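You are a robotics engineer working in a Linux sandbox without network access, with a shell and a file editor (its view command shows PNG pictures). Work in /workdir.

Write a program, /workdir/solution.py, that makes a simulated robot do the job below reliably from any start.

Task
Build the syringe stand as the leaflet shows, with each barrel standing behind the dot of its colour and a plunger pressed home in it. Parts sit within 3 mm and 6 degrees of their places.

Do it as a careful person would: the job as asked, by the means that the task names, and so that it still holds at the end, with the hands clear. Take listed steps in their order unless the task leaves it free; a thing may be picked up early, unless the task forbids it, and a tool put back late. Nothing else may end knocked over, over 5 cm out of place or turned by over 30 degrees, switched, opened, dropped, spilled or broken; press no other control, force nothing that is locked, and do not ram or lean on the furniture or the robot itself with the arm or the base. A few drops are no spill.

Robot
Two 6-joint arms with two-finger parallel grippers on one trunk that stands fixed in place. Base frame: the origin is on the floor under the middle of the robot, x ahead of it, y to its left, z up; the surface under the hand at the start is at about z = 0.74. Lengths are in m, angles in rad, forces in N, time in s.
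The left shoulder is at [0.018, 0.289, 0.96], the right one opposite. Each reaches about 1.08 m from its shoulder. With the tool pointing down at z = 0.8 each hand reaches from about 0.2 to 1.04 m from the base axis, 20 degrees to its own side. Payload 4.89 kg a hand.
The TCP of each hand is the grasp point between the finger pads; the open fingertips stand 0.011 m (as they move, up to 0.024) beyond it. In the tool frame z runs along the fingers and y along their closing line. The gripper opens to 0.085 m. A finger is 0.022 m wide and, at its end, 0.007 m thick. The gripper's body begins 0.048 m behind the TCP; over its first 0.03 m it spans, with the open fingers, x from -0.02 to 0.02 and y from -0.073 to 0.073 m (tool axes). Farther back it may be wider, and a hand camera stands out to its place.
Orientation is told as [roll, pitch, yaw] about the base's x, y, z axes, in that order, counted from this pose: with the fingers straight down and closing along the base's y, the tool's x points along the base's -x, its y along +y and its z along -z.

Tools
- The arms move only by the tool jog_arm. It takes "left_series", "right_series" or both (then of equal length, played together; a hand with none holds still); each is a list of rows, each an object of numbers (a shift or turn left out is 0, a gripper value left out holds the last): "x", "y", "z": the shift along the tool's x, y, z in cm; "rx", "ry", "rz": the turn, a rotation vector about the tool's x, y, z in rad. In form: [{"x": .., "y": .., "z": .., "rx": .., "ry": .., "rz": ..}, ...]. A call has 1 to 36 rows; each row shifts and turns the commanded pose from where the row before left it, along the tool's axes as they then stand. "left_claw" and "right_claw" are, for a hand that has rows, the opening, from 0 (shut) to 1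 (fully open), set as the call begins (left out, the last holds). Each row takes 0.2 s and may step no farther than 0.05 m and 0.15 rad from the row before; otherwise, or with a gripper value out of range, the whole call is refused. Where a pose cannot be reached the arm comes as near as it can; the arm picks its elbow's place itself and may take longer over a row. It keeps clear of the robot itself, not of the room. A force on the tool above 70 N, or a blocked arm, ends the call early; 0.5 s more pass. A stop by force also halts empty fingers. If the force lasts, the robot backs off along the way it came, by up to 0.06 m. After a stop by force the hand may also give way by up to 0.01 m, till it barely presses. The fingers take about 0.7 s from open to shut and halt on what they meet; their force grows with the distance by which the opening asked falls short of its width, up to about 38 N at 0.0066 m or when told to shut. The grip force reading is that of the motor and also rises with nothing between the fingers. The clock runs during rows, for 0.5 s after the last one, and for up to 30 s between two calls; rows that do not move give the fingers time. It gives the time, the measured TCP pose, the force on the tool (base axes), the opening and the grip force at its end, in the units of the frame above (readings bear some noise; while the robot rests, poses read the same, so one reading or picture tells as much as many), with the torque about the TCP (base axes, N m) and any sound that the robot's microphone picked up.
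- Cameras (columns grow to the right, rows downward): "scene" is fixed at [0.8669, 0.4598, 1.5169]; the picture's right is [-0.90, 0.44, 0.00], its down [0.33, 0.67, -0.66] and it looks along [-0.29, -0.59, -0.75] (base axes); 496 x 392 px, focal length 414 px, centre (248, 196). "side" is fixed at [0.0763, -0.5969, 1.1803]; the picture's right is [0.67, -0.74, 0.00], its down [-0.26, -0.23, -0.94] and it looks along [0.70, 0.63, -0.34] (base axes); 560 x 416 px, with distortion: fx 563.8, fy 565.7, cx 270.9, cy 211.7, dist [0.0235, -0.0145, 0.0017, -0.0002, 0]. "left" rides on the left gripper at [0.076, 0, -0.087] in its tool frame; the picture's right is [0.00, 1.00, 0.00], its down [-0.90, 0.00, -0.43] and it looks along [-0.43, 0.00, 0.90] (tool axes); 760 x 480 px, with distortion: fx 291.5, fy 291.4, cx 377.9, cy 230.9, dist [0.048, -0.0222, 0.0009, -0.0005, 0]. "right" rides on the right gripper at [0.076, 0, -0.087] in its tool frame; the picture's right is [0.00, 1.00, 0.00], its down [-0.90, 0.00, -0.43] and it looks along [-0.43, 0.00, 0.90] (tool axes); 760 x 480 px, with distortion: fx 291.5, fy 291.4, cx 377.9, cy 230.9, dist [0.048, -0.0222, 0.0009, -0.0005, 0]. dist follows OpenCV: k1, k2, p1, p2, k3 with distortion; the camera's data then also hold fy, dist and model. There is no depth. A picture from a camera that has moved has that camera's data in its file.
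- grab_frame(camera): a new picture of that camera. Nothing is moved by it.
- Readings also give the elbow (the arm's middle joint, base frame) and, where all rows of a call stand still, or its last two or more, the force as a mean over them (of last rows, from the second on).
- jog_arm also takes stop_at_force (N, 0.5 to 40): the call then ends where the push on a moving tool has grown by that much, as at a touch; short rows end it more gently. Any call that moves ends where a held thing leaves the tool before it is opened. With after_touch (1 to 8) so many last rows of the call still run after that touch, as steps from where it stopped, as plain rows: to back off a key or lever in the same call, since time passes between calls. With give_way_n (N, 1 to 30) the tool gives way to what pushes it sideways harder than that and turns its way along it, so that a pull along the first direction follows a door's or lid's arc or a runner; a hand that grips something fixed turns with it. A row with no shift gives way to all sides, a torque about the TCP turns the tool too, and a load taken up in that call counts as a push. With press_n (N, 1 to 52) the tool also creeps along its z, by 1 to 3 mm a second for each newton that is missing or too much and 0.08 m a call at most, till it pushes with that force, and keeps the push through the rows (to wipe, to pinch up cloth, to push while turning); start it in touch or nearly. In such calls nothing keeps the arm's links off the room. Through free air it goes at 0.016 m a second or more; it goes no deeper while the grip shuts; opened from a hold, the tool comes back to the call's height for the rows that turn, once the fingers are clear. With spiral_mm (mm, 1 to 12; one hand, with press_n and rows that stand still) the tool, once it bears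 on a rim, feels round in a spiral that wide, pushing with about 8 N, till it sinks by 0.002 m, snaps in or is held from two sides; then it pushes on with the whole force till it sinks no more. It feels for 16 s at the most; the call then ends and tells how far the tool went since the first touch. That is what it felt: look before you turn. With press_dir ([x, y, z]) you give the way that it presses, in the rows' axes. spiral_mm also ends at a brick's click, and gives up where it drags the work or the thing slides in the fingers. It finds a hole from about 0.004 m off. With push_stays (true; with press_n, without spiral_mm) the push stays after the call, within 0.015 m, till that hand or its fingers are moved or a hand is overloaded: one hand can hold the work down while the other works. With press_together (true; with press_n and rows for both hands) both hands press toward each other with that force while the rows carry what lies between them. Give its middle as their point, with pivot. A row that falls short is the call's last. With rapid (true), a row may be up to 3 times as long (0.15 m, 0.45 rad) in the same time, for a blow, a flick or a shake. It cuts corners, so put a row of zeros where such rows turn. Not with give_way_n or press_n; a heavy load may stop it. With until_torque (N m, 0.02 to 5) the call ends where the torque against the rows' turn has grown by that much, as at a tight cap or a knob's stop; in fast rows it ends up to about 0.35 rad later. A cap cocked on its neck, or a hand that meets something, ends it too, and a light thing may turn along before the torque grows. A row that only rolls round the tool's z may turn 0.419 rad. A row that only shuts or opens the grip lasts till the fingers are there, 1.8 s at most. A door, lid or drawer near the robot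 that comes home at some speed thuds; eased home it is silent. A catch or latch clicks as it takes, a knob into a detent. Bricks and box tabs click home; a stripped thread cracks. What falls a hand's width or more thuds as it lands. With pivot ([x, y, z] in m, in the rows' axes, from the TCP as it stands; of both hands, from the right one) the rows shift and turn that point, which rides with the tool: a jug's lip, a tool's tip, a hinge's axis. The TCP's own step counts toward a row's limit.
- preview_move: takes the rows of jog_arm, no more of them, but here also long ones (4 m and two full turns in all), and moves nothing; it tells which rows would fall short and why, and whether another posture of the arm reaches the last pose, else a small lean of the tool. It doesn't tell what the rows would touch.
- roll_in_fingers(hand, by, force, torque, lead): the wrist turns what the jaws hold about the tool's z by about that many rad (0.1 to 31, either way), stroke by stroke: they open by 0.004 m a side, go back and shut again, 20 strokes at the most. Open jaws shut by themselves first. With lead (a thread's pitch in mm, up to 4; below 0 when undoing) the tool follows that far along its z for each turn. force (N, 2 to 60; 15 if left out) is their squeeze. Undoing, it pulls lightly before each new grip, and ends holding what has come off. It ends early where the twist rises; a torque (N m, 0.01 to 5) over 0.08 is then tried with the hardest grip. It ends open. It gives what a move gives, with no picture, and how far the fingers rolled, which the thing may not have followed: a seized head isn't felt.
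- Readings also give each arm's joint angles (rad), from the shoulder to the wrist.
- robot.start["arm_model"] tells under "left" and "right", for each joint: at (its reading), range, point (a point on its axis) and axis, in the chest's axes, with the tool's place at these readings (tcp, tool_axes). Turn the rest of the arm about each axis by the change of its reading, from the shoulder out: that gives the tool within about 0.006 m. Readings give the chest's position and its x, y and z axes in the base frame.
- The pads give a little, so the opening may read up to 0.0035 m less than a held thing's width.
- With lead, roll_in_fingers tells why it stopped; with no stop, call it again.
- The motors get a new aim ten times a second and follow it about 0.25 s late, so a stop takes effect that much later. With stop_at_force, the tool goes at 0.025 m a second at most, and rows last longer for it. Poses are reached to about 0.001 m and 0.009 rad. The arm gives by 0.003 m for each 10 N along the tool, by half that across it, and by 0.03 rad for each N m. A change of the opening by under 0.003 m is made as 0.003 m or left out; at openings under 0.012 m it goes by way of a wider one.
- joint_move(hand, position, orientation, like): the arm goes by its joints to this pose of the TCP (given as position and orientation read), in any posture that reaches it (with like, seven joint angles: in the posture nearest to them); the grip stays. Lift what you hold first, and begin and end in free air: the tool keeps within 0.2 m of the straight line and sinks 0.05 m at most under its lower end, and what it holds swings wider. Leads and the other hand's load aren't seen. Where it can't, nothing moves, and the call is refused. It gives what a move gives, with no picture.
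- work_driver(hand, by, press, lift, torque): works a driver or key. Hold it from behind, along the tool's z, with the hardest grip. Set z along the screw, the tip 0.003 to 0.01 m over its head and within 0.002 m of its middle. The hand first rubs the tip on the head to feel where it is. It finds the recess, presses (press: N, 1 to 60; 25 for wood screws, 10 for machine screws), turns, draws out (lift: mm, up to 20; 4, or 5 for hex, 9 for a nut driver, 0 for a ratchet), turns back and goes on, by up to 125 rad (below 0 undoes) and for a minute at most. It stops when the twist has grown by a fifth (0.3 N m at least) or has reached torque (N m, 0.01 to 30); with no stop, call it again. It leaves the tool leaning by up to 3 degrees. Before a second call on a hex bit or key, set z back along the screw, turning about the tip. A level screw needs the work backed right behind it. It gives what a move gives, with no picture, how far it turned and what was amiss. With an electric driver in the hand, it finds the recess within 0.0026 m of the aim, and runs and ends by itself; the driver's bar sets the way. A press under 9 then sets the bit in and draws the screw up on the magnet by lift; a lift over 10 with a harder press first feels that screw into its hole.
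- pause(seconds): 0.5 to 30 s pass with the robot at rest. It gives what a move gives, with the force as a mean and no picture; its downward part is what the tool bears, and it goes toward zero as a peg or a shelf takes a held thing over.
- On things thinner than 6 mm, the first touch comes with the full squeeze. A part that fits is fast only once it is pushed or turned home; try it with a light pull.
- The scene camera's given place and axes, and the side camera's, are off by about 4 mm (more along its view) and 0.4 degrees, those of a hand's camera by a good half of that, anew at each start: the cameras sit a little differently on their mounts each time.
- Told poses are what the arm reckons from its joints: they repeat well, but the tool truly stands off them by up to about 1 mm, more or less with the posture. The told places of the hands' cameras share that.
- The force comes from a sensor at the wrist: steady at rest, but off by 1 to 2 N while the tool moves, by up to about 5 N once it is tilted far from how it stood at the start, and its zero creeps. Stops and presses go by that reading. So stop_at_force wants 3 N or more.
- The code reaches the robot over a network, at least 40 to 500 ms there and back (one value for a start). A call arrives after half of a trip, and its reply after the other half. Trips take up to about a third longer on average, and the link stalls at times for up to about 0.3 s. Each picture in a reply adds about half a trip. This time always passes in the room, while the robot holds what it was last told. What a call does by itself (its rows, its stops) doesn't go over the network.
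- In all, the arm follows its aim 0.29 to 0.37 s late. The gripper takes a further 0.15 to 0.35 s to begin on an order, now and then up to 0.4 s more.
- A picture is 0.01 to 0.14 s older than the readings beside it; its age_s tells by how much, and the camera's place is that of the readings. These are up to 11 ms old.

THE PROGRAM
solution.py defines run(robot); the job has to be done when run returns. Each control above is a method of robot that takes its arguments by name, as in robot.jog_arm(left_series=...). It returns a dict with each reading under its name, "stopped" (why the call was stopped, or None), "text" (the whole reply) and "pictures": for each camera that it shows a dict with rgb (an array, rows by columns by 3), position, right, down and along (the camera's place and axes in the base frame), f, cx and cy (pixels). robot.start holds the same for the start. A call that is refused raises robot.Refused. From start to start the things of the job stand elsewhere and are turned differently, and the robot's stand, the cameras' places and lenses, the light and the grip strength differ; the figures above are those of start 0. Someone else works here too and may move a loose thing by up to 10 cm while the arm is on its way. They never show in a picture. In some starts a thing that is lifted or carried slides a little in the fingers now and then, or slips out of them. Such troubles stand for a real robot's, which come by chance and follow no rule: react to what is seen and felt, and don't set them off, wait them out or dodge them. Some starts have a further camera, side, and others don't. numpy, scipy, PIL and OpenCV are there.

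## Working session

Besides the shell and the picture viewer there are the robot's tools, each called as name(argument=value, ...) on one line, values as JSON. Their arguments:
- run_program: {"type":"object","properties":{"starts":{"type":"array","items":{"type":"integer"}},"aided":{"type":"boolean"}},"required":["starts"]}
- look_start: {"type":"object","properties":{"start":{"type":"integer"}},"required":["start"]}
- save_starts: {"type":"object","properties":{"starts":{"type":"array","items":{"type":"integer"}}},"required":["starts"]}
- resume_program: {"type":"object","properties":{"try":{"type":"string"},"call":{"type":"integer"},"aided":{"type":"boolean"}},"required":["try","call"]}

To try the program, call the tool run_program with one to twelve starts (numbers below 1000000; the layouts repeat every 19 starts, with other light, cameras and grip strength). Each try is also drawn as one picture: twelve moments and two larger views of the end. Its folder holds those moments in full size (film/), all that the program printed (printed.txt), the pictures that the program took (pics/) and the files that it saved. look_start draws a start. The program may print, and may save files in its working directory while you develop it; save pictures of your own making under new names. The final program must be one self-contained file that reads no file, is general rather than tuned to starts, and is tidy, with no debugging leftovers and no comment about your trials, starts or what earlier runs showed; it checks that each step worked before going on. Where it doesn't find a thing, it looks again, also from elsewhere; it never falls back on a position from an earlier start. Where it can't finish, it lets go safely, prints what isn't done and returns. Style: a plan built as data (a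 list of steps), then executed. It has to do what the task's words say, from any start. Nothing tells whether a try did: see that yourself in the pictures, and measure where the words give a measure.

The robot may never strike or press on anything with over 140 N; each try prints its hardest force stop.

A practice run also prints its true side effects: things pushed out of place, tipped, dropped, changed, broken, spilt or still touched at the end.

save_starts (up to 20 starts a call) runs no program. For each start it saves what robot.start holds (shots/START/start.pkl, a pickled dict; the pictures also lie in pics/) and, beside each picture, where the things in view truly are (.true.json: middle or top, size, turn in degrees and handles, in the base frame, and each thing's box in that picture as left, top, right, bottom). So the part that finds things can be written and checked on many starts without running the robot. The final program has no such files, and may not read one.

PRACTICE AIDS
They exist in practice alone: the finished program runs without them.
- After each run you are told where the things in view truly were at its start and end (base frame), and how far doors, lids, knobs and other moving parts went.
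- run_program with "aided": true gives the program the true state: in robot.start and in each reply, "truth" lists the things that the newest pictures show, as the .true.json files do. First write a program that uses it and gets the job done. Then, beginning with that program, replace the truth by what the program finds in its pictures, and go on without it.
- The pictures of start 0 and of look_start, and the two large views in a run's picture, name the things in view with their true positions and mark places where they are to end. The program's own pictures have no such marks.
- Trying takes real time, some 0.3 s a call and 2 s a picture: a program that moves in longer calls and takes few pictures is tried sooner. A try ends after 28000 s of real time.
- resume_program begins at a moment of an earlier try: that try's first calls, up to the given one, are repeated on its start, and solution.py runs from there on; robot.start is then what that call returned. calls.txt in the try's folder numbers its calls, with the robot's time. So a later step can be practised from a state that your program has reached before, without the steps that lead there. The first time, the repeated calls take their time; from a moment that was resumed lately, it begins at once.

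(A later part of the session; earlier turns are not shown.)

```bash
cd /workdir && cat dev/src/30_planning.py dev/src/40_camera.py
```

```text
# ---------------------------------------------------------------------------------------------------- room and reach

MIN_REACH, MIN_GAP = 0.012, 0.002
APPROACH = 0.045                    # the last stretch to a part, along the fingers
HOVER = 0.008                       # of a part's foot over the hole that it goes into
# How far a part is lifted to be free of a block; how high over its seat its foot meets the first hole.
DRAW_OUT = {"post": 0.018, "rail": 0.02, "barrel": 0.037, "plunger": 0.04}
ENTRY = {"post": 0.010, "rail": 0.0095, "barrel": 0.081, "plunger": 0.082}
JAW_PLAY = {"post": 0.014, "rail": 0.016, "barrel": 0.011, "plunger": 0.013}
TIP_GRIPS = ((2.0, 65, 0.0205), (2.1, 60, 0.0215), (2.2, 70, 0.020), (2.4, 55, 0.0225))     # cost, tilt, point ahead


class Room:
    """Tells how much room a hand has among some things, between two side bounds and beside the other arm's rods.
    The slack is added to all margins."""

    def __init__(self, things, sides, rods, slack):
        self.points = np.vstack([carry(t.pose, skin(t.kind)) for t in things] + [np.zeros((0, 3))])
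        self.solids, self.sides, self.rods, self.slack = solids_of(things), sides, rods, slack

    def gap(self, pose, opening, load=()):
        local = (self.points - pose[:3, 3]) @ pose[:3, :3]
        near = local[(np.abs(local) < (0.17, 0.12, 0.3)).all(axis=1) & (local[:, 2] < 0.17)]
        gap = box_gap(near, load) if load else np.inf
        near = near[(near[:, 2] < 0.06) & (near[:, 0] < 0.13)]
        near[:, 1] = np.abs(near[:, 1])
        return min(gap, box_gap(near, hand_solids(round(opening, 3))), hand_low(pose, opening, load) - TABLE + 0.002)

    def arm_gap(self, pose, links):
        """The room of wrist and forearm, less the margin that they need beyond the hand's."""
        gap = min(min(z - TABLE, y - self.sides[0], self.sides[1] - y) - radius for *ends, radius in links for _, y, z in ends)
        for start, end, radius in links if len(self.points) else ():
            gap = min(gap, rod_gap(self.points, start, end) - radius)
        own = [(np.linspace(start, end, 8), radius) for start, end, radius in links + [(pose[:3, 3], links[0][0], 0.07)]]
        for (points, thickness), (start, end, radius) in itertools.product(own, self.rods):
            gap = min(gap, rod_gap(points, start, end) - radius - thickness)
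        return gap - 0.012

    def margins(self, arm, stations, load=()):
        """The least room and the least reach to spare over stations (pose, opening)."""
        postures = [arm.posture(pose) for pose, _ in stations]
        reach = min(spare for spare, _ in postures)
        if reach < 0:
            return -1.0, reach
        gap = np.inf
        for pose, opening in stations:
            gap = min(gap, self.gap(pose, opening, load)) if gap > -MIN_GAP else gap
        for (pose, _), (_, links) in zip(stations, postures):
            gap = min(gap, self.arm_gap(pose, links)) if gap > -MIN_GAP else gap
        return gap + self.slack, reach + self.slack

    def slide_out(self, part):
        """The shortest level shift after which a part can be lifted without catching on anything."""
        points, best = carry(part.pose, skin(part.kind)) + 0.002 * UP, (-np.inf, 0 * UP)
        least = min(box_gap(points, self.solids), 0.003) - 0.0015
        for distance, heading in itertools.product((0, 0.008, 0.02, 0.04, 0.07, 0.11), range(0, 360, 20)):
            shift, cost = distance * level(0, 0, 0, heading * DEG)[:3, 0], 0.02 * distance
            if part.holder or best[0] >= 0.005 - cost:
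                break
            if all(box_gap(points + share * shift, self.solids) > least for share in np.linspace(0, 1, 8)):
                gap = min(box_gap(points + shift + height * UP, self.solids) for height in spaced(0.012, 0.12, 0.008))
                best = max(best, (min(gap, 0.005) - cost, shift), key=lambda option: option[0])
        return best[1]


def risk(gap, reach):
    if gap < MIN_GAP or reach < MIN_REACH:
        return np.inf
    return 3 * np.exp(-(gap - MIN_GAP) / 0.0025) + 2 * np.exp(-(reach - MIN_REACH) / 0.015)


# ---------------------------------------------------------------------------------------------------- grips

@lru_cache(None)
def plain_grips(kind):
    """Grips as (cost, tool pose in the part's frame at heading zero), cheapest first. Barrels and plungers are taken by
    their shafts, with the hand leaning so that the fingers pass under the flange or thumb disc. The dear grips, with
    the very fingertips, are for parts that lie flat."""
    if kind == "rail":
        grips = [(cost + abs(tilt) / 40 + abs(x) / 0.06, aimed((x, 0, 0.005), tilt * DEG, 0, ahead + slope * abs(tilt)))
                 for cost, ahead, slope in ((0, 0.015, 0.00007), (2, 0.020, 0.00018))
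                 for tilt in (0, -15, 15, -30, 30, -40) for x in (0, -0.023, 0.023, -0.046, 0.046)]
        return sorted(grips, key=lambda grip: grip[0])
    tilts, best, ahead = ((10, 20, 30, 40), 30, 0.010) if kind == "post" else ((35, 40, 45, 50, 55), 48, 0.012)
    options = sorted((abs(tilt - best) / 30, tilt, ahead) for tilt in tilts) + list(TIP_GRIPS)
    return [(cost, aimed((0, 0, grip_height(kind, tilt * DEG)), tilt * DEG, 0, ahead)) for cost, tilt, ahead in options]


@lru_cache(None)
def carrying_grips(kind):
    """Grips that serve only to move a lying part to where it is easier to take."""
    if kind == "rail":
        return plain_grips(kind)
    return sorted(((abs(tilt - 90) / 30 + abs(share - 0.6) + 300 * (ahead - 0.018),
                    aimed((0, 0, share * LENGTH[kind]), tilt * DEG, 0, ahead + 0.0001 * abs(tilt - 90)) @ level(0, 0, 0, flip))
                   for tilt in (90, 70, 110, 50, 130) for share in (0.35, 0.5, 0.65, 0.8) for ahead in (0.018, 0.021) for flip in (0, np.pi)),
                  key=lambda grip: grip[0])


def turning_grips():
    """Grips as (cost, tool pose, width) on a barrel in the stand: from above across its flange, else on its shaft."""
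    return ([(abs(tilt) / 40, aimed((0, 0, LENGTH["barrel"] - 0.001), tilt * DEG, turn, 0.012), FLANGE_WIDTH)
             for tilt in range(-45, 46, 15) for turn in (0, np.pi)]
            + [(cost, level(0, 0, 0, turn * DEG) @ grip, GRIP_WIDTH["barrel"])
               for cost, grip in plain_grips("barrel")[-len(TIP_GRIPS):] for turn in range(0, 360, 15)])


def grip_height(kind, tilt):
    if kind == "post":
        return 0.035
    overhang = {"barrel": 0.0123, "plunger": 0.0101}[kind]
    return LENGTH[kind] - 0.0025 - (0.011 / np.cos(tilt) + overhang) / np.tan(tilt)


def release_height(kind, grip):
    """How far over its seat a part is let go, so that the fingers stay off the rail or the flange below."""
    floor = {"barrel": ENTRY["barrel"], "plunger": ENTRY["plunger"]}.get(kind)
    if floor is None:
        return 0.0
    return max(0.0, floor + 0.004 - lowest(grip, hand_solids(round(GRIP_WIDTH[kind], 3))[:1]))


def pick_stations(kind, tool, slide):
    wide, shut = GRIP_WIDTH[kind] + JAW_PLAY[kind], GRIP_WIDTH[kind]
    return ([(backed(tool, APPROACH * k / 4), wide) for k in range(5)] + [(raised(backed(tool, APPROACH), 0.025), wide)]
            + [(pose, shut) for pose in between(tool, shifted(tool, slide), 0.015, 1)]
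            + [(shifted(tool, slide + height * UP), shut) for height in (0.015, 0.03, 0.06)])


def way_out(kind, tool):
    """How the opened hand leaves a part. From a barrel it goes level, so that the flange rides down the fingers."""
    if kind != "barrel":
        return [backed(tool, APPROACH)]
    back = -tool[:3, 2] * (1, 1, 0)
    clear = shifted(tool, 0.028 * back / np.linalg.norm(back))
    return [clear, backed(clear, 0.025)]


def place_stations(kind, seat, grip):
    wide, shut = GRIP_WIDTH[kind] + JAW_PLAY[kind] * 0.7, GRIP_WIDTH[kind]
    tool = raised(seat @ grip, release_height(kind, grip))
    return ([(tool, wide), (tool, shut), (raised(tool, 0.015), shut)]
            + [(pose, wide) for pose in along([tool] + way_out(kind, tool), 0.015, 0.1)]
            + [(raised(seat @ grip, ENTRY[kind] + HOVER + 0.012), shut)])


def seat_turns(kind):
    """The turns about its axis at which a part sits as the leaflet shows."""
    return (0.0, np.pi) if kind in ("rail", "barrel") else np.arange(0, 360, 15) * DEG


def placing_risk(arm, room, kind, seat, grip):
    """The best (cost, turn of the seat) for building in a part that is held so."""
    best = (np.inf, 0.0)
    options = [(heading_cost(arm, seat @ level(0, 0, 0, turn) @ grip, kind), turn) for turn in seat_turns(kind)]
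    for cost, turn in sorted(options):
        if cost < best[0]:
            stations = place_stations(kind, seat @ level(0, 0, 0, turn), grip)
            best = min(best, (cost + risk(*room.margins(arm, stations)), turn))
    return best


def heading_cost(arm, tool, kind):
    """Against a twisted wrist, and against one that crosses to the other arm's side."""
    out = tool[:3, 3] - arm.shoulder
    twist = abs(wrap(tool_angles(tool)[2] - np.arctan2(out[1], out[0]) / 2))
    crossing = max(0, -np.sign(arm.shoulder[1]) * backed(tool, arm.tool)[1, 3] - 0.03)
    return (0.3 if kind == "rail" else 0.8) * twist ** 2 + 60 * crossing ** 2 + 4 * (twist > (150 if kind == "rail" else 95) * DEG)


def choose_grip(hands, room, part, seat, whim=lambda: 0):
    """The best hand and grip for taking the part and, if a seat is given, for building it in there."""
    kind, slide, best = part.kind, room.slide_out(part), (np.inf, None, None)
    pose = raised(part.pose, max(0, TABLE - lowest(part.pose, SOLIDS[kind])))
    turns = (0.0, np.pi) if kind == "rail" else np.arange(0, 360, 15 if kind != "barrel" else 7.5) * DEG
    if kind != "rail" and lean_of(pose) > 45 * DEG:
        turns = np.arctan2(-pose[2, 1], -pose[2, 0]) + np.array([0, -10, 10, -20, 20, -32, 32]) * DEG
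    for (cost, plain), hand in itertools.product(carrying_grips(kind) if seat is None else plain_grips(kind), hands):
        placing = 0 if seat is None else None
        cost += 2 * abs(pose[1, 3] - hand.arm.shoulder[1]) * (kind != "rail")
        for turn in turns:
            grip = level(0, 0, 0, turn) @ plain
            total = cost + heading_cost(hand.arm, pose @ grip, kind) + whim()
            if total < best[0]:
                total += risk(*room.margins(hand.arm, pick_stations(kind, pose @ grip, slide)))
            if total < best[0]:
                if placing is None or seat is not None and kind in ("rail", "barrel"):
                    placing = placing_risk(hand.arm, room, kind, seat, grip)[0]
                if total + placing < best[0]:
                    best = (total + placing, hand, grip)
    return best[1:]


def choose_drag(hands, room, part, whim):
    """The best hand, tool pose and shift for drawing a lying part toward more room. Sideways it may roll, so that is kept short."""
    length, thickness = {"post": (0.02, 0.0088), "rail": (0.12, 0.005), "barrel": (0.02, 0.0081), "plunger": (0.045, 0.006)}[part.kind]
    axis, middle = part.pose[:3, 0 if part.kind == "rail" else 2], carry(part.pose, SPINES[part.kind][2] * UP)
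    heading, spine = np.arctan2(axis[1], axis[0]), middle + np.outer(SPINES[part.kind][0], axis)
    beside = room.points[room.points[:, 2] > spine[:, 2].min() - thickness / 2, :2]

    def freedom(way):
        gaps = np.linalg.norm(spine[:, None, :2] + way[:2] - beside, axis=2).min(axis=1, initial=0.05)
        far = min(np.linalg.norm((middle + way - hand.arm.shoulder)[:2]) for hand in hands)
        return gaps.mean() - 0.3 * abs(far - 0.65), gaps.min()

    least = min(freedom(0 * UP)[1], SPINES[part.kind][1] + 0.003) - 0.002
    ways = [level(0, 0, 0, heading + turn * DEG)[:3, 0] * distance for turn in range(0, 360, 15)
            for distance in ((0.02, 0.05, 0.09) if abs(np.sin(turn * DEG)) < 0.3 else (0.015,))]
    ways = [way for way in ways if min(freedom(way * share)[1] for share in (0.3, 0.6, 1)) > least]
    ways = sorted(((whim() - 100 * freedom(way)[0], way) for way in ways), key=lambda option: option[0])[:6]
    best = (np.inf, None, None, None)
    for hand, share, tilt, turn in itertools.product(hands, (0, -0.7, 0.7), (0, 20, 40), range(0, 360, 30)):
        tool = tool_pose((0, 0, 0), (0, -tilt * DEG, heading + turn * DEG))
        tool = shifted(tool, middle + share * length * axis + thickness * UP - carry(tool, (0.011 * (tilt > 0), 0, FINGERTIP)))
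        for cost, way in ways:
            cost += abs(share) + tilt / 30 + heading_cost(hand.arm, tool, "rail") + whim()
            if cost < best[0]:
                stations = [(shifted(tool, way * k / 4), 0.0) for k in range(5)] + [(raised(tool, k), 0.0) for k in (0.02, 0.05)]
                best = min(best, (cost + risk(*room.margins(hand.arm, stations)), hand, tool, way), key=lambda option: option[0])
    return best[1:]


# ---------------------------------------------------------------------------------------------------- pictures

# Colours as tones (see View.tones) less those of the table, which cancels the light: the middle and the width of each.
TONES = {
    "table": ((0, 0, 0), (0.07, 0.05, 0.6)),
    "base": ((-0.14, -0.55, -0.25), (0.11, 0.17, 0.4)),
    "block": ((-0.41, -0.03, -0.4), (0.09, 0.06, 0.35)),
    "rail": ((0.1, -0.75, -1.25), (0.17, 0.3, 0.4)),
    "leaflet": ((-0.31, -0.11, 0.1), (0.07, 0.06, 0.35)),
    "post": ((0.2, -0.95, -1.3), (0.18, 0.38, 0.55)),
    "plunger": ((-0.3, -0.04, -0.15), (0.1, 0.07, 0.6)),
    "red": ((1.5, -0.1, -1.2), (0.5, 0.4, 0.7)),
    "yellow": ((-0.08, -1.8, -0.6), (0.15, 0.5, 0.45)),
    "green": ((-1.5, -0.45, -1.0), (0.55, 0.25, 0.6)),
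    "blue": ((-0.35, 1.45, -1.2), (0.6, 0.5, 0.7)),
}


def camera_pose(picture):
    axes = np.column_stack([picture["right"], picture["down"], picture["along"]])
    return frame(picture["position"], Rotation.from_matrix(axes).as_matrix())


def first_hit(eye, rays, solids, swell=0.0):
    """For each ray from the eye, the multiple of it at which it first meets one of the solids."""
    nearest = np.full(len(rays), np.inf)
    for solid in solids:
        half = np.maximum(solid.half + swell, 1e-4)
        start = (eye - solid.pose[:3, 3]) @ solid.pose[:3, :3] / half
        along = rays @ solid.pose[:3, :3] / half + 1e-9
        enter, leave = (-np.sign(along) - start) / along, (np.sign(along) - start) / along
        if solid.round:
            a, b = (along[:, :2] ** 2).sum(axis=1), along[:, :2] @ start[:2]
            root = np.sqrt(np.maximum(b ** 2 - a * (start[:2] @ start[:2] - 1), 0))
            enter[:, :2], leave[:, :2] = ((-b - root) / a)[:, None], ((-b + root) / a)[:, None]
        enter, leave = enter.max(axis=1), leave.min(axis=1)
        nearest = np.where((enter < leave) & (enter > 0), np.minimum(nearest, enter), nearest)
    return nearest


class View:
    """A picture from a hand camera, freed of distortion, with the parts of the robot that may show in it."""

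    def __init__(self, picture, hand, robot_solids):
        self.hand, self.told, self.robot_solids = hand, camera_pose(picture), robot_solids
        self.correction = np.eye(4)
        self.focal = np.array([picture["f"], picture.get("fy", picture["f"])])
        self.centre = np.array([picture["cx"], picture["cy"]]) - 0.5
        self.size = np.array(picture["rgb"].shape[1::-1])
        lens = np.array([[self.focal[0], 0, self.centre[0]], [0, self.focal[1], self.centre[1]], [0, 0, 1]])
        maps = cv2.initUndistortRectifyMap(lens, np.array(picture.get("dist", np.zeros(5)), float), None, lens,
                                           tuple(map(int, self.size)), cv2.CV_32FC1)
        self.rgb = cv2.remap(np.float32(picture["rgb"]), *maps, cv2.INTER_CUBIC, borderMode=cv2.BORDER_REPLICATE)

    @property
    def pose(self):
        return self.correction @ shifted(self.told, self.hand.arm_error) @ self.hand.mount_error

    @property
    def eye(self):
        return self.pose[:3, 3]

    @cached_property
    def tones(self):
        """For each pixel the logarithms of red over green, of blue over green and of the brightness."""
        logs = np.log(cv2.GaussianBlur(self.rgb, (0, 0), 0.8).clip(0) + 6)
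        return np.dstack([logs[..., 0] - logs[..., 1], logs[..., 2] - logs[..., 1], logs.mean(axis=2)])

    def likeness(self, colour, pixels):
        """From 0 to 1: how well the pixels agree with a colour."""
        middle, width = np.float32(TONES[colour])
        tones = look_up(self.tones, pixels) - self.hand.table_tone
        if colour in COLOURS:       # these may show much stronger
            tones[..., :2] /= np.maximum(tones[..., :2] @ middle[:2] / (middle[:2] @ middle[:2]), 1)[..., None]
        return 1 / (1 + ((((tones - middle) / width) ** 2).sum(axis=-1) / 4) ** 3)

    def project(self, points):
        local = carry(inverse(self.pose), points)
        return local[..., :2] / np.maximum(local[..., 2:], 1e-3) * self.focal + self.centre

    def inside(self, pixels):
        return ((pixels >= 6) & (pixels <= self.size - 7)).all(axis=-1)

    def sees(self, points, solids):
        """Which of the points lie in the picture, hidden neither by the solids nor by the robot."""
        rays = points - self.eye
        return (self.inside(self.project(points)) & (first_hit(self.eye, rays, solids, -0.0003) > 0.998)
                & (first_hit(self.eye, rays, self.robot_solids, 0.0005) > 1))

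    def covered(self, solids, lids=()):
        """A picture, at a quarter of the size, that is 1 where the solids or the robot show, unless behind the lids."""
        pixels = np.dstack(np.meshgrid(*(np.arange(0, n, 4) for n in self.size)))
        rays = np.dstack([(pixels - self.centre) / self.focal, np.ones(pixels.shape[:2])]).reshape(-1, 3) @ self.pose[:3, :3].T
        hidden = first_hit(self.eye, rays, solids + self.robot_solids, 0.002) < first_hit(self.eye, rays, lids)
        return np.float32(hidden.reshape(pixels.shape[:2]))

    def streaks(self):
        """A picture that is 1 on narrow things which stand out from what is round them."""
        round_about = cv2.medianBlur(np.uint8(self.rgb.clip(0, 255)), 2 * int(5.5 / max(0.15, self.eye[2] - TABLE)) + 1)
        ratio = (cv2.GaussianBlur(self.rgb, (0, 0), 0.8).clip(0) + 6) / (np.float32(round_about) + 6)
        return np.minimum(np.linalg.norm(np.log(ratio), axis=2) / 0.25, 1) ** 2


def look_up(image, pixels):
    """The image's values at the pixels, for an array of pixels of any shape."""
    flat = np.float32(pixels).reshape(-1, 2)
    padded = np.resize(flat, (len(flat) // 1000 + 1, 1000, 2))
    values = cv2.remap(image, padded, None, cv2.INTER_LINEAR, borderMode=cv2.BORDER_REPLICATE)
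    return values.reshape(-1, *image.shape[2:])[:len(flat)].reshape(*pixels.shape[:-1], *image.shape[2:])
```

```bash
cd /workdir && cat dev/src/45_fit.py dev/src/50_search.py
```

```text
# ---------------------------------------------------------------------------------------------------- fitting edges

RODS = ("post", "barrel", "plunger")
CLEAR_EDGE = 0.08                   # change of colour per pixel, as a share of the brightness
MODEL_ERROR = 0.0004
MOUNT_SPREAD = np.array([0.003] * 3 + [0.3 * DEG] * 3)


def circle(centre, radius, across):
    turns = np.linspace(0, 2 * np.pi, max(12, int((radius + across) / 0.0006)), endpoint=False)
    cos, sin = np.cos(turns), np.sin(turns)
    return np.c_[radius * cos, across * sin, 0 * cos] + centre, np.c_[-radius * sin, across * cos, 0 * cos]


def line(start, end, step):
    count = max(1, int(np.linalg.norm(end - start) / step))
    return start + np.outer((np.arange(count) + 0.5) / count, end - start), np.tile(end - start, (count, 1))


@lru_cache(None)
def creases(kind):
    """Points on the fixed edges of a thing, and their directions. Edges that lie in the table's shade are left out."""
    edges = [circle((x, y, z), radius, radius) for x, y, z, radius in RINGS.get(kind, ())]
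    for solid in SOLIDS[kind]:
        a, b, c = solid.half
        if solid.round:
            edges += [circle(carry(solid.pose, (0, 0, z)), a * k, b * k) for z, k in ((-c, 1), (c, solid.flare))]
            continue
        corners = carry(solid.pose, np.array(list(itertools.product((-a, a), (-b, b), (-c, c)))))
        for first, second in itertools.combinations(range(8), 2):
            start, end = corners[first], corners[second]
            shaded = kind in ("base", "block", "rest") and max(start[2], end[2]) < 0.001
            if first ^ second in (1, 2, 4) and np.linalg.norm(end - start) > 0.007 and not shaded:
                edges.append(line(start, end, 0.012 if kind == "leaflet" else 0.004))
    return tuple(np.vstack(column) for column in zip(*edges))


def outline(thing, eye):
    """The edges that the thing shows to the eye, were nothing in the way. Of round parts only the silhouette counts."""
    local_eye, edges = carry(inverse(thing.pose), eye), [creases(thing.kind)]
    for solid in SOLIDS[thing.kind]:
        radius, _, half = solid.half
        if solid.round and half > 0.002:
            for side in (-1, 1):
                turn = np.arctan2(local_eye[1], local_eye[0]) + side * np.arccos(min(1, radius / np.hypot(*local_eye[:2])))
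                out = radius * np.array([np.cos(turn), np.sin(turn), 0])
                edges.append(line(*carry(solid.pose, [out - half * UP, out * solid.flare + half * UP]), 0.003))
    points, directions = (np.vstack(column) for column in zip(*edges))
    if thing.kind in RODS:
        across = np.cross(points - local_eye, directions)
        across *= 0.0008 / np.linalg.norm(across, axis=1, keepdims=True)
        free = [np.isinf(first_hit(local_eye, points + k * across - local_eye, SOLIDS[thing.kind])) for k in (-1, 1)]
        points, directions = points[free[0] | free[1]], directions[free[0] | free[1]]
    return carry(thing.pose, points), directions @ thing.pose[:3, :3].T


def edge_samples(view, group, scene, offsets):
    """For the visible edge points of a group of things: the points, how their pixels move across the edge when they
    move in space, and the change of colour at these offsets (pixels) across the edge."""
    points, directions = (np.vstack(column) for column in zip(*(outline(thing, view.eye) for thing in group)))
    seen = view.sees(points, solids_of(scene))
    points, directions = points[seen], directions[seen]
    pixels = view.project(points)
    motion = np.stack([view.project(points + 1e-5 * axis) - pixels for axis in np.eye(3)], axis=2) / 1e-5
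    along = np.einsum("npk,nk->np", motion, directions)
    along /= np.linalg.norm(along, axis=1, keepdims=True) + 1e-12
    across = along[:, ::-1] * (-1, 1)
    spots = pixels[:, None] + np.r_[offsets[0] - [1, 0.5], offsets, offsets[-1] + [0.5, 1]][:, None] * across[:, None]
    colours = sum(look_up(view.rgb, spots + k * along[:, None]) for k in (-1, 0, 1)) / 3
    change = np.linalg.norm(colours[:, 4:] - colours[:, :-4], axis=2) / 2
    brightness = colours.mean(axis=2)
    return points, np.einsum("np,npk->nk", across, motion), change, change / (brightness[:, 2:-2] + 25)


def leverage(points, slopes, pivot):
    """How far the edge pixels move for each of the six motions about the pivot."""
    return np.hstack([slopes @ pivot[:3, :3], np.cross(points - pivot[:3, 3], slopes) @ pivot[:3, :3]])


def nearest_edges(change, contrast, offsets):
    """The offset and the contrast of the edge that each point most likely belongs to."""
    peak = (change[:, 1:-1] >= change[:, :-2]) & (change[:, 1:-1] > change[:, 2:])
    merit = peak * np.minimum(contrast[:, 1:-1], 2 * CLEAR_EDGE) * np.exp(-(offsets[1:-1] / offsets[-1]) ** 2)
    rows, best = np.arange(len(change)), merit.argmax(axis=1) + 1
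    before, at, after = (change[rows, best + k] for k in (-1, 0, 1))
    fine = np.clip((after - before) / (2 * (2 * at - before - after) + 1e-9), -0.5, 0.5)
    return offsets[best] + 0.5 * fine, contrast[rows, best] * peak.any(axis=1)


def fit(views, group, scene, pivot, spread, calibrate=False, strict=False):
    """Moves the first thing of the group, with all that rides on it, until the group's edges lie on those of the
    pictures. The spread tells how far it may be off in each motion about the pivot. With calibrate the camera's seat
    on the hand is fitted too. Gives the share of the edges that were found; with strict, that of the lengthwise or
    the crosswise ones, whichever is less."""
    thing, hand, first_pose = group[0], views[0].hand, group[0].pose
    spread = np.r_[spread, MOUNT_SPREAD] if calibrate else np.array(spread)
    moved, chance = np.zeros(len(spread)), np.random.default_rng(0)
    for reach, scatter in ((20, 1.0), (8, 0.3), (3.5, 0), (2.5, 0), (2, 0), (2, 0)):
        offsets = np.arange(-reach, reach + 0.1, 0.5)
        samples = [edge_samples(view, group, scene, offsets) for view in views]
        here = pivot @ nudge(moved[:6])
        lever = np.vstack([np.hstack([leverage(points, slopes, here), -leverage(points, slopes, view.pose)])
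                           for view, (points, slopes, _, _) in zip(views, samples)])[:, :len(spread)] * spread
        slopes, change, contrast = (np.vstack([sample[k] for sample in samples]) for k in (1, 2, 3))
        if len(lever) < 12:
            return 0.0
        prior = moved / np.maximum(spread, 1e-12)
        if scatter:
            trials = chance.normal(size=(3000, len(spread))) * scatter * chance.uniform(0, 1.3, (3000, 1))
            merit = cv2.GaussianBlur(np.float32(np.minimum(contrast / CLEAR_EDGE, 1.5)), (0, 0), 3 * scatter + 1, sigmaY=0.01)
            columns = np.clip(np.rint(2 * (trials @ lever.T + reach)), 0, len(offsets) - 1).astype(int)
            scores = merit[np.arange(len(lever)), columns].mean(axis=1) - 0.003 * ((trials + prior) ** 2).sum(axis=1)
            step = trials[scores.argmax()]
        else:
            found, clearness = nearest_edges(change, contrast, offsets)
            step, tolerance = np.zeros(len(spread)), np.hypot(0.9, MODEL_ERROR * np.linalg.norm(slopes, axis=1))
            for _ in range(5):
                outlying = 1 + ((found - lever @ step) / (0.25 * reach * tolerance)) ** 2
                weighted = lever.T * (np.minimum(clearness / CLEAR_EDGE, 1) / outlying / tolerance) ** 2
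                step = np.linalg.solve(weighted @ lever + np.eye(len(spread)), weighted @ found - prior)
        moved += step * spread
        thing.put(pivot @ nudge(moved[:6]) @ inverse(pivot) @ first_pose, thing.holder)
        if calibrate:
            hand.mount_error = nudge(moved[6:])
    matched = (np.abs(found - lever @ step) < tolerance) & (clearness > CLEAR_EDGE / 2)
    if thing.kind in RODS or not strict:
        return matched.mean()
    weights = (slopes @ thing.pose[:3, :2] / tolerance[:, None]) ** 2
    return (matched @ weights / (weights.sum(axis=0) + 5 * weights.max())).min()


# ---------------------------------------------------------------------------------------------------- searching by colour

FOUND = 0.25                        # the least merit of a thing that is truly there
CELL = 0.003
GROUND = np.dstack(np.meshgrid(np.arange(0.3, 1.2, CELL), np.arange(-0.78, 0.78, CELL)))
# What a standing thing shows from above: the length, width and height of that face.
FACES = {"base": (0.26, 0.085, SLAB), "block": (0.095, 0.145, SLAB), "leaflet": (0.42, 0.03, 0.0),
         "rest": (0.254, 0.034, REST_HEIGHT + 0.010)}
# The coloured length of a loose part: points along it, its half width, and the height of its middle in the part's frame.
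SPINES = {"post": (np.linspace(-0.026, 0.026, 7), 0.009, 0.0305), "barrel": (np.linspace(-0.039, 0.039, 9), 0.0085, 0.072),
          "plunger": (np.linspace(-0.046, 0.046, 9), 0.0065, 0.050),
          "rail": (np.array([-0.122, -0.092, -0.046, 0, 0.046, 0.092, 0.122]), 0.017, 0.005)}
LYING_HEIGHT = {"post": 0.0088, "barrel": 0.009, "plunger": 0.008, "rail": 0.005}     # of that middle
BEYOND = {"post": 0.012, "barrel": 0.018, "plunger": 0.012, "rail": 0.013}          # from the last point to bare ground
LOOKS_LIKE = {"post": ("post", "rail", "base"), "rail": ("post", "base"), "barrel": (), "plunger": ("plunger", "block")}


def table_tone(view):
    """Most of what lies before the robot is bare table."""
    points = grid(spaced(0.55, 0.9, 0.01), spaced(-0.4, 0.4, 0.01), [TABLE])
    return np.median(look_up(view.tones, view.project(points[view.sees(points, [])])), axis=0)


def colour_picture(view, colour, without, lids=()):
    """Where the picture shows the colour, leaving out the robot and some things; and what is left of the picture."""
    pixels = np.dstack(np.meshgrid(*map(np.arange, view.size)))
    covered = view.covered(solids_of(without), lids)
    left = np.float32(view.inside(pixels) & (look_up(covered, pixels / 4) == 0))
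    return left * view.likeness(colour, pixels), left


def loose_picture(view, part, known):
    """Where a loose part may show. Known things of a like colour are left out, but for the tops that it may lie on."""
    alike = [thing for thing in known if thing.kind in LOOKS_LIKE[part.kind] + ("leaflet",)]
    lids = [Solid(raised(thing.pose, SLAB + 0.003), SOLIDS[thing.kind][0].half * (0.95, 0.95, 0.01))
            for thing in alike if thing.kind in ("base", "block")]
    picture = colour_picture(view, part.tone, alike, lids)[0] * (view.streaks() if part.kind == "plunger" else 1)
    return cv2.GaussianBlur(picture, (0, 0), 2)


def ground_map(views, colour, height, known):
    """A map from above of where the pictures show the colour at this height, leaving out the known things."""
    points = np.dstack([GROUND, np.full(GROUND.shape[:2], TABLE + height)])
    total, count = sum(np.array([look_up(image, view.project(points)) for image in colour_picture(view, colour, known)])
                       for view in views)
    return total / np.maximum(count, 1)


def within(distance, point):
    """The cells of the map that lie so near to the point."""
    return np.uint8(np.linalg.norm(GROUND - point[:2], axis=2) < distance)


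def table_top(views):
    """The cells of the map that lie on the table."""
    bare = cv2.morphologyEx(np.uint8(ground_map(views, "table", 0, []) > 0.6), cv2.MORPH_OPEN, np.ones((5, 5)))
    outlines = cv2.findContours(bare, cv2.RETR_EXTERNAL, cv2.CHAIN_APPROX_SIMPLE)[0]
    return cv2.fillConvexPoly(0 * bare, cv2.convexHull(max(outlines, key=cv2.contourArea)), 1)


def face_template(kind, yaw):
    """Counts the colour inside a rectangle for it, and the colour in a rim round it against it."""
    length, width, _ = FACES[kind]
    reach = np.ceil(np.hypot(length + 0.024, width + 0.024) / 2 / CELL)
    x, y = np.meshgrid(*[np.arange(-reach, reach + 1) * CELL] * 2)
    along, across = x * np.cos(yaw) + y * np.sin(yaw), x * np.sin(yaw) - y * np.cos(yaw)
    beyond = np.maximum(abs(along) - length / 2, abs(across) - width / 2)
    inner = np.clip(0.5 - beyond / CELL, 0, 1)
    rim = np.clip(0.5 - (beyond - 0.012) / CELL, 0, 1) - inner
    if kind == "leaflet":           # it rises from this strip and hides what is behind
        rim = 3 * rim * (across < 0)
    return np.float32(inner / inner.sum() - rim / max(rim.sum(), inner.sum()))


def likely_poses(views, thing, known, area):
    """The few poses at which a thing that stands on the table may be, each also turned by a half turn."""
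    length, width, height = FACES[thing.kind]
    ground = cv2.morphologyEx(ground_map(views, thing.tone, height, known), cv2.MORPH_CLOSE, np.ones((7, 7)))
    yaws = np.arange(0, np.pi, 0.012 / max(length, width))
    scores = np.array([cv2.filter2D(ground, -1, face_template(thing.kind, yaw), borderType=cv2.BORDER_CONSTANT) for yaw in yaws])
    best, poses = scores.max(axis=0) * area, []
    while len(poses) < 6 and best.max() > 0.15:
        row, column = np.unravel_index(best.argmax(), best.shape)
        for yaw in yaws[scores[:, row, column].argmax()] + np.array([0, np.pi]):
            poses.append(level(*GROUND[row, column], TABLE, yaw) @ frame((0, -width / 2 * (thing.kind == "leaflet"), 0)))
        best *= 1 - within(length / 3, GROUND[row, column])
    return poses


def likely_lines(views, part, known, area):
    """The lines at which a loose part's colour stands out most over the area, as (contrast, middle, direction): one
    that lies flat on the table, and one that may lie or lean in any way. Random lines are drawn, and the best bred on."""
    spine, radius, _ = SPINES[part.kind]
    pictures = [loose_picture(view, part, known) for view in views]
    chance, count, places = np.random.default_rng(0), 40000, GROUND[area > 0]

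    def colour(points):
        return np.array([look_up(picture, view.project(at)) for view, picture, at in zip(views, pictures, points)])

    def merit(middles, directions):
        points = middles[:, None] + spine[:, None] * directions[:, None]
        flanks = np.array([np.cross(directions, middles - view.eye) for view in views])[:, :, None]
        flanks *= (radius + 0.008) / np.linalg.norm(flanks, axis=3, keepdims=True)
        contrast = colour([points] * len(views)) - (colour(points + flanks) + colour(points - flanks)) / 2
        ends = colour([middles[:, None] + np.outer((-1, 1), spine[-1] + BEYOND[part.kind]) * directions[:, None]] * len(views))
        possible = (points[..., 2].min(axis=1) > TABLE + 0.003) * look_up(area, (middles[:, :2] - GROUND[0, 0]) / CELL)
        return (contrast.mean(axis=(0, 2)) - 0.25 * ends.mean(axis=(0, 2))) * possible - 0.3 * (middles[:, 2] - TABLE)

    for free in (0, 1):
        heights = TABLE + LYING_HEIGHT[part.kind] + free * chance.exponential(0.02, count)
        middles = np.c_[places[chance.integers(len(places), size=count)], heights]
        middles = middles[colour([middles] * len(views)).sum(axis=0).argsort()[-300:]]
        directions = 0 * middles
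        for shift, turn in ((0.008, 1.0), (0.006, 0.2), (0.004, 0.1), (0.002, 0.05), (0.001, 0.02)):
            middles, directions = (np.repeat(old, 6000 // len(old), axis=0) for old in (middles, directions))
            steps = chance.normal(size=(2, *middles.shape)) * (1, 1, free)
            steps[1, :, 2] *= chance.random(len(middles)) ** 2
            middles, directions = middles + shift * steps[0], directions + turn * steps[1]
            directions /= np.linalg.norm(directions, axis=1, keepdims=True)
            merits = merit(middles, directions)
            best = merits.argsort()[-60:]
            middles, directions = middles[best], directions[best]
        yield merits.max(), middles[-1], directions[-1]


def line_frame(middle, direction):
    """A frame whose x axis runs along a line and whose y axis is level."""
    across = np.cross(UP, direction) / np.linalg.norm(direction[:2])
    return frame(middle, np.column_stack([direction, across, np.cross(direction, across)]))


def fit_loose(views, part, scene, middle, direction):
    """The best merit and place of a loose part that lies about along a line. It has to lie level on the table or to
    touch another thing."""
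    flat, best = direction[2] == 0, (0.0, part.place)
    lying = frame(axes=np.eye(3) if part.kind == "rail" else np.roll(np.eye(3), 1, axis=0))
    senses = (1, -1) if part.kind in ("barrel", "plunger") else (1,)
    rolls = (0, 25, -25, 55, -55, 90) if part.kind == "rail" and not flat else (0,)
    for slide, roll, sense in itertools.product((0, -0.012, 0.012), rolls, senses):
        pivot = line_frame(middle, sense * direction) @ nudge([slide, 0, 0, roll * DEG, 0, 0])
        part.put(pivot @ lying @ frame(-SPINES[part.kind][2] * UP), None)
        for shift, turn in ((0.004, 4 * DEG), (0.0015, 2 * DEG)):
            spin = {"barrel": 4, "rail": 1}.get(part.kind, 0) * turn
            spread = (shift, shift, 0.0007 if flat else shift, spin, 0.7 * DEG if flat else turn, turn)
            quality = fit(views, [part], scene, pivot, spread, strict=True)
        low, inclined = lowest(part.pose, SOLIDS[part.kind]) - TABLE, abs((part.pose @ inverse(lying))[2, 0]) > 4 * DEG
        rests = low > -0.006 and (low < 0.003 and not inclined or any(touch(part, other) for other in scene if other is not part))
        merit = quality * shows(views, part, scene) ** 0.4 * (1 if flat else 0.92 if rests else 0.6)
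        best = max(best, (merit, part.place), key=lambda entry: entry[0])
        if best[0] > 0.78:
            break
    return best


def colour_share(views, colour, points, scene):
    """How well the colour shows at those of the points that are in sight."""
    solids = solids_of(scene)
    shares = np.concatenate([view.likeness(colour, view.project(points))[view.sees(points, solids)] for view in views])
    return shares.sum() / (len(shares) + 1)


def grid(xs, ys, zs):
    return np.array(list(itertools.product(xs, ys, zs)))


@lru_cache(None)
def patches(kind):
    """Points on a thing at which its own colour shows."""
    if kind in RODS:
        low, high = {"post": (0.004, 0.057), "barrel": (0.032, 0.103), "plunger": (0.012, 0.074)}[kind]
        top = {"barrel": grid((-0.0135, -0.0115, 0.0115, 0.0135), [0], [0.1153]),
               "plunger": grid((-0.003, 0, 0.003), (-0.002, 0.002), [0.1008])}.get(kind, [])
        return np.array([*grid([0], [0], spaced(low, high, 0.004)), *top])
    if kind == "leaflet":
        return carry(SOLIDS[kind][0].pose, grid(spaced(-0.2, 0.2, 0.02), [-0.002], (-0.138, 0.138)))
    if kind == "rest":
        return patches("rail") + REST_HEIGHT * UP
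    a, b, c = SOLIDS[kind][0].half
    if kind == "block":
        return grid((-0.041, -0.009, 0.009, 0.041), (-0.066, -0.04, -0.02, 0.027, 0.066), [SLAB])
    return grid(spaced(0.005 - a, a - 0.005, 0.015), (0.0045 - b, b - 0.0045), [2 * c])


def hiding(thing, scene):
    """The things that may hide this one's patches."""
    return [other for other in scene if other.tone != thing.tone or apart(other.pose, thing.pose) > 0.015]


def shows(views, thing, scene, colour=""):
    """How well the thing's colour shows where the thing is thought to be."""
    return colour_share(views, colour or thing.tone, carry(thing.pose, patches(thing.kind)), hiding(thing, scene))


def in_sight(view, thing, scene):
    return view.sees(carry(thing.pose, patches(thing.kind)), solids_of(hiding(thing, scene))).mean() > 0.3


def covers_bore(views, plunger, scene):
    """Whether the mouth of the plunger's barrel shows grey in all pictures from above, and not the barrel's own hue."""
    points = carry(plunger.holder.pose, grid((-0.002, 0, 0.002), (-0.002, 0, 0.002), [LENGTH["barrel"] + 0.0005]))
    solids = solids_of(scene, but=plunger)
    grey, hue = (np.array(TONES[colour][0][:2]) for colour in ("plunger", plunger.holder.colour))
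    for view in (view for view in views if view.eye[2] - points[0, 2] > 0.4 * np.linalg.norm(view.eye - points[0])):
        tones = (look_up(view.tones, view.project(points)) - view.hand.table_tone)[view.sees(points, solids), :2]
        if len(tones) > 4 and np.median((tones - grey) @ (hue - grey)) > 0.55 * np.sum((hue - grey) ** 2):
            return False
    return True


def dot_colours(views, base, scene):
    """For each barrel hole and each colour, how well that colour shows in the hole's dot."""
    dots = [carry(base.pose, grid((x - 0.002, x + 0.002), (DOT_ROW - 0.002, DOT_ROW + 0.002), [SLAB])) for x in BARREL_HOLES]
    return np.array([[colour_share(views, colour, dot, scene) for colour in COLOURS] for dot in dots])


def best_match(table):
    """The colour for each row of the table, each colour used once, and the worst agreement."""
    order = max(itertools.permutations(range(4)), key=lambda order: table[range(4), order].sum())
    return [COLOURS[k] for k in order], table[range(4), order].min()


def on_table(millimetres, degrees):
    """The spread of a thing that stands on a level top."""
    return np.array([millimetres / 1000, millimetres / 1000, 0.001, 0, 0, degrees * DEG])


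def search(views, group, known, area, facing=(0, 0)):
    """Puts the first thing of the group, which stands on the table, where the pictures show it best, if they do.
    Its y axis does not point against the facing."""
    thing, scene, found = group[0], group + known, [(FOUND, group[0].place)]
    for pose in likely_poses(views, thing, known, area):
        if pose[:2, 1] @ facing >= 0:
            thing.place = pose
            fit(views, group, scene, thing.pose, on_table(12, 5))
            merit = fit(views, group, scene, thing.pose, on_table(4, 2), strict=True) * shows(views, thing, scene)
            if thing.kind == "base":
                merit *= 0.5 + 0.5 * dot_colours(views, thing, scene).max(axis=1).mean()
            found.append((merit, thing.place))
    merit, thing.place = max(found, key=lambda entry: entry[0])
    return merit > FOUND
```

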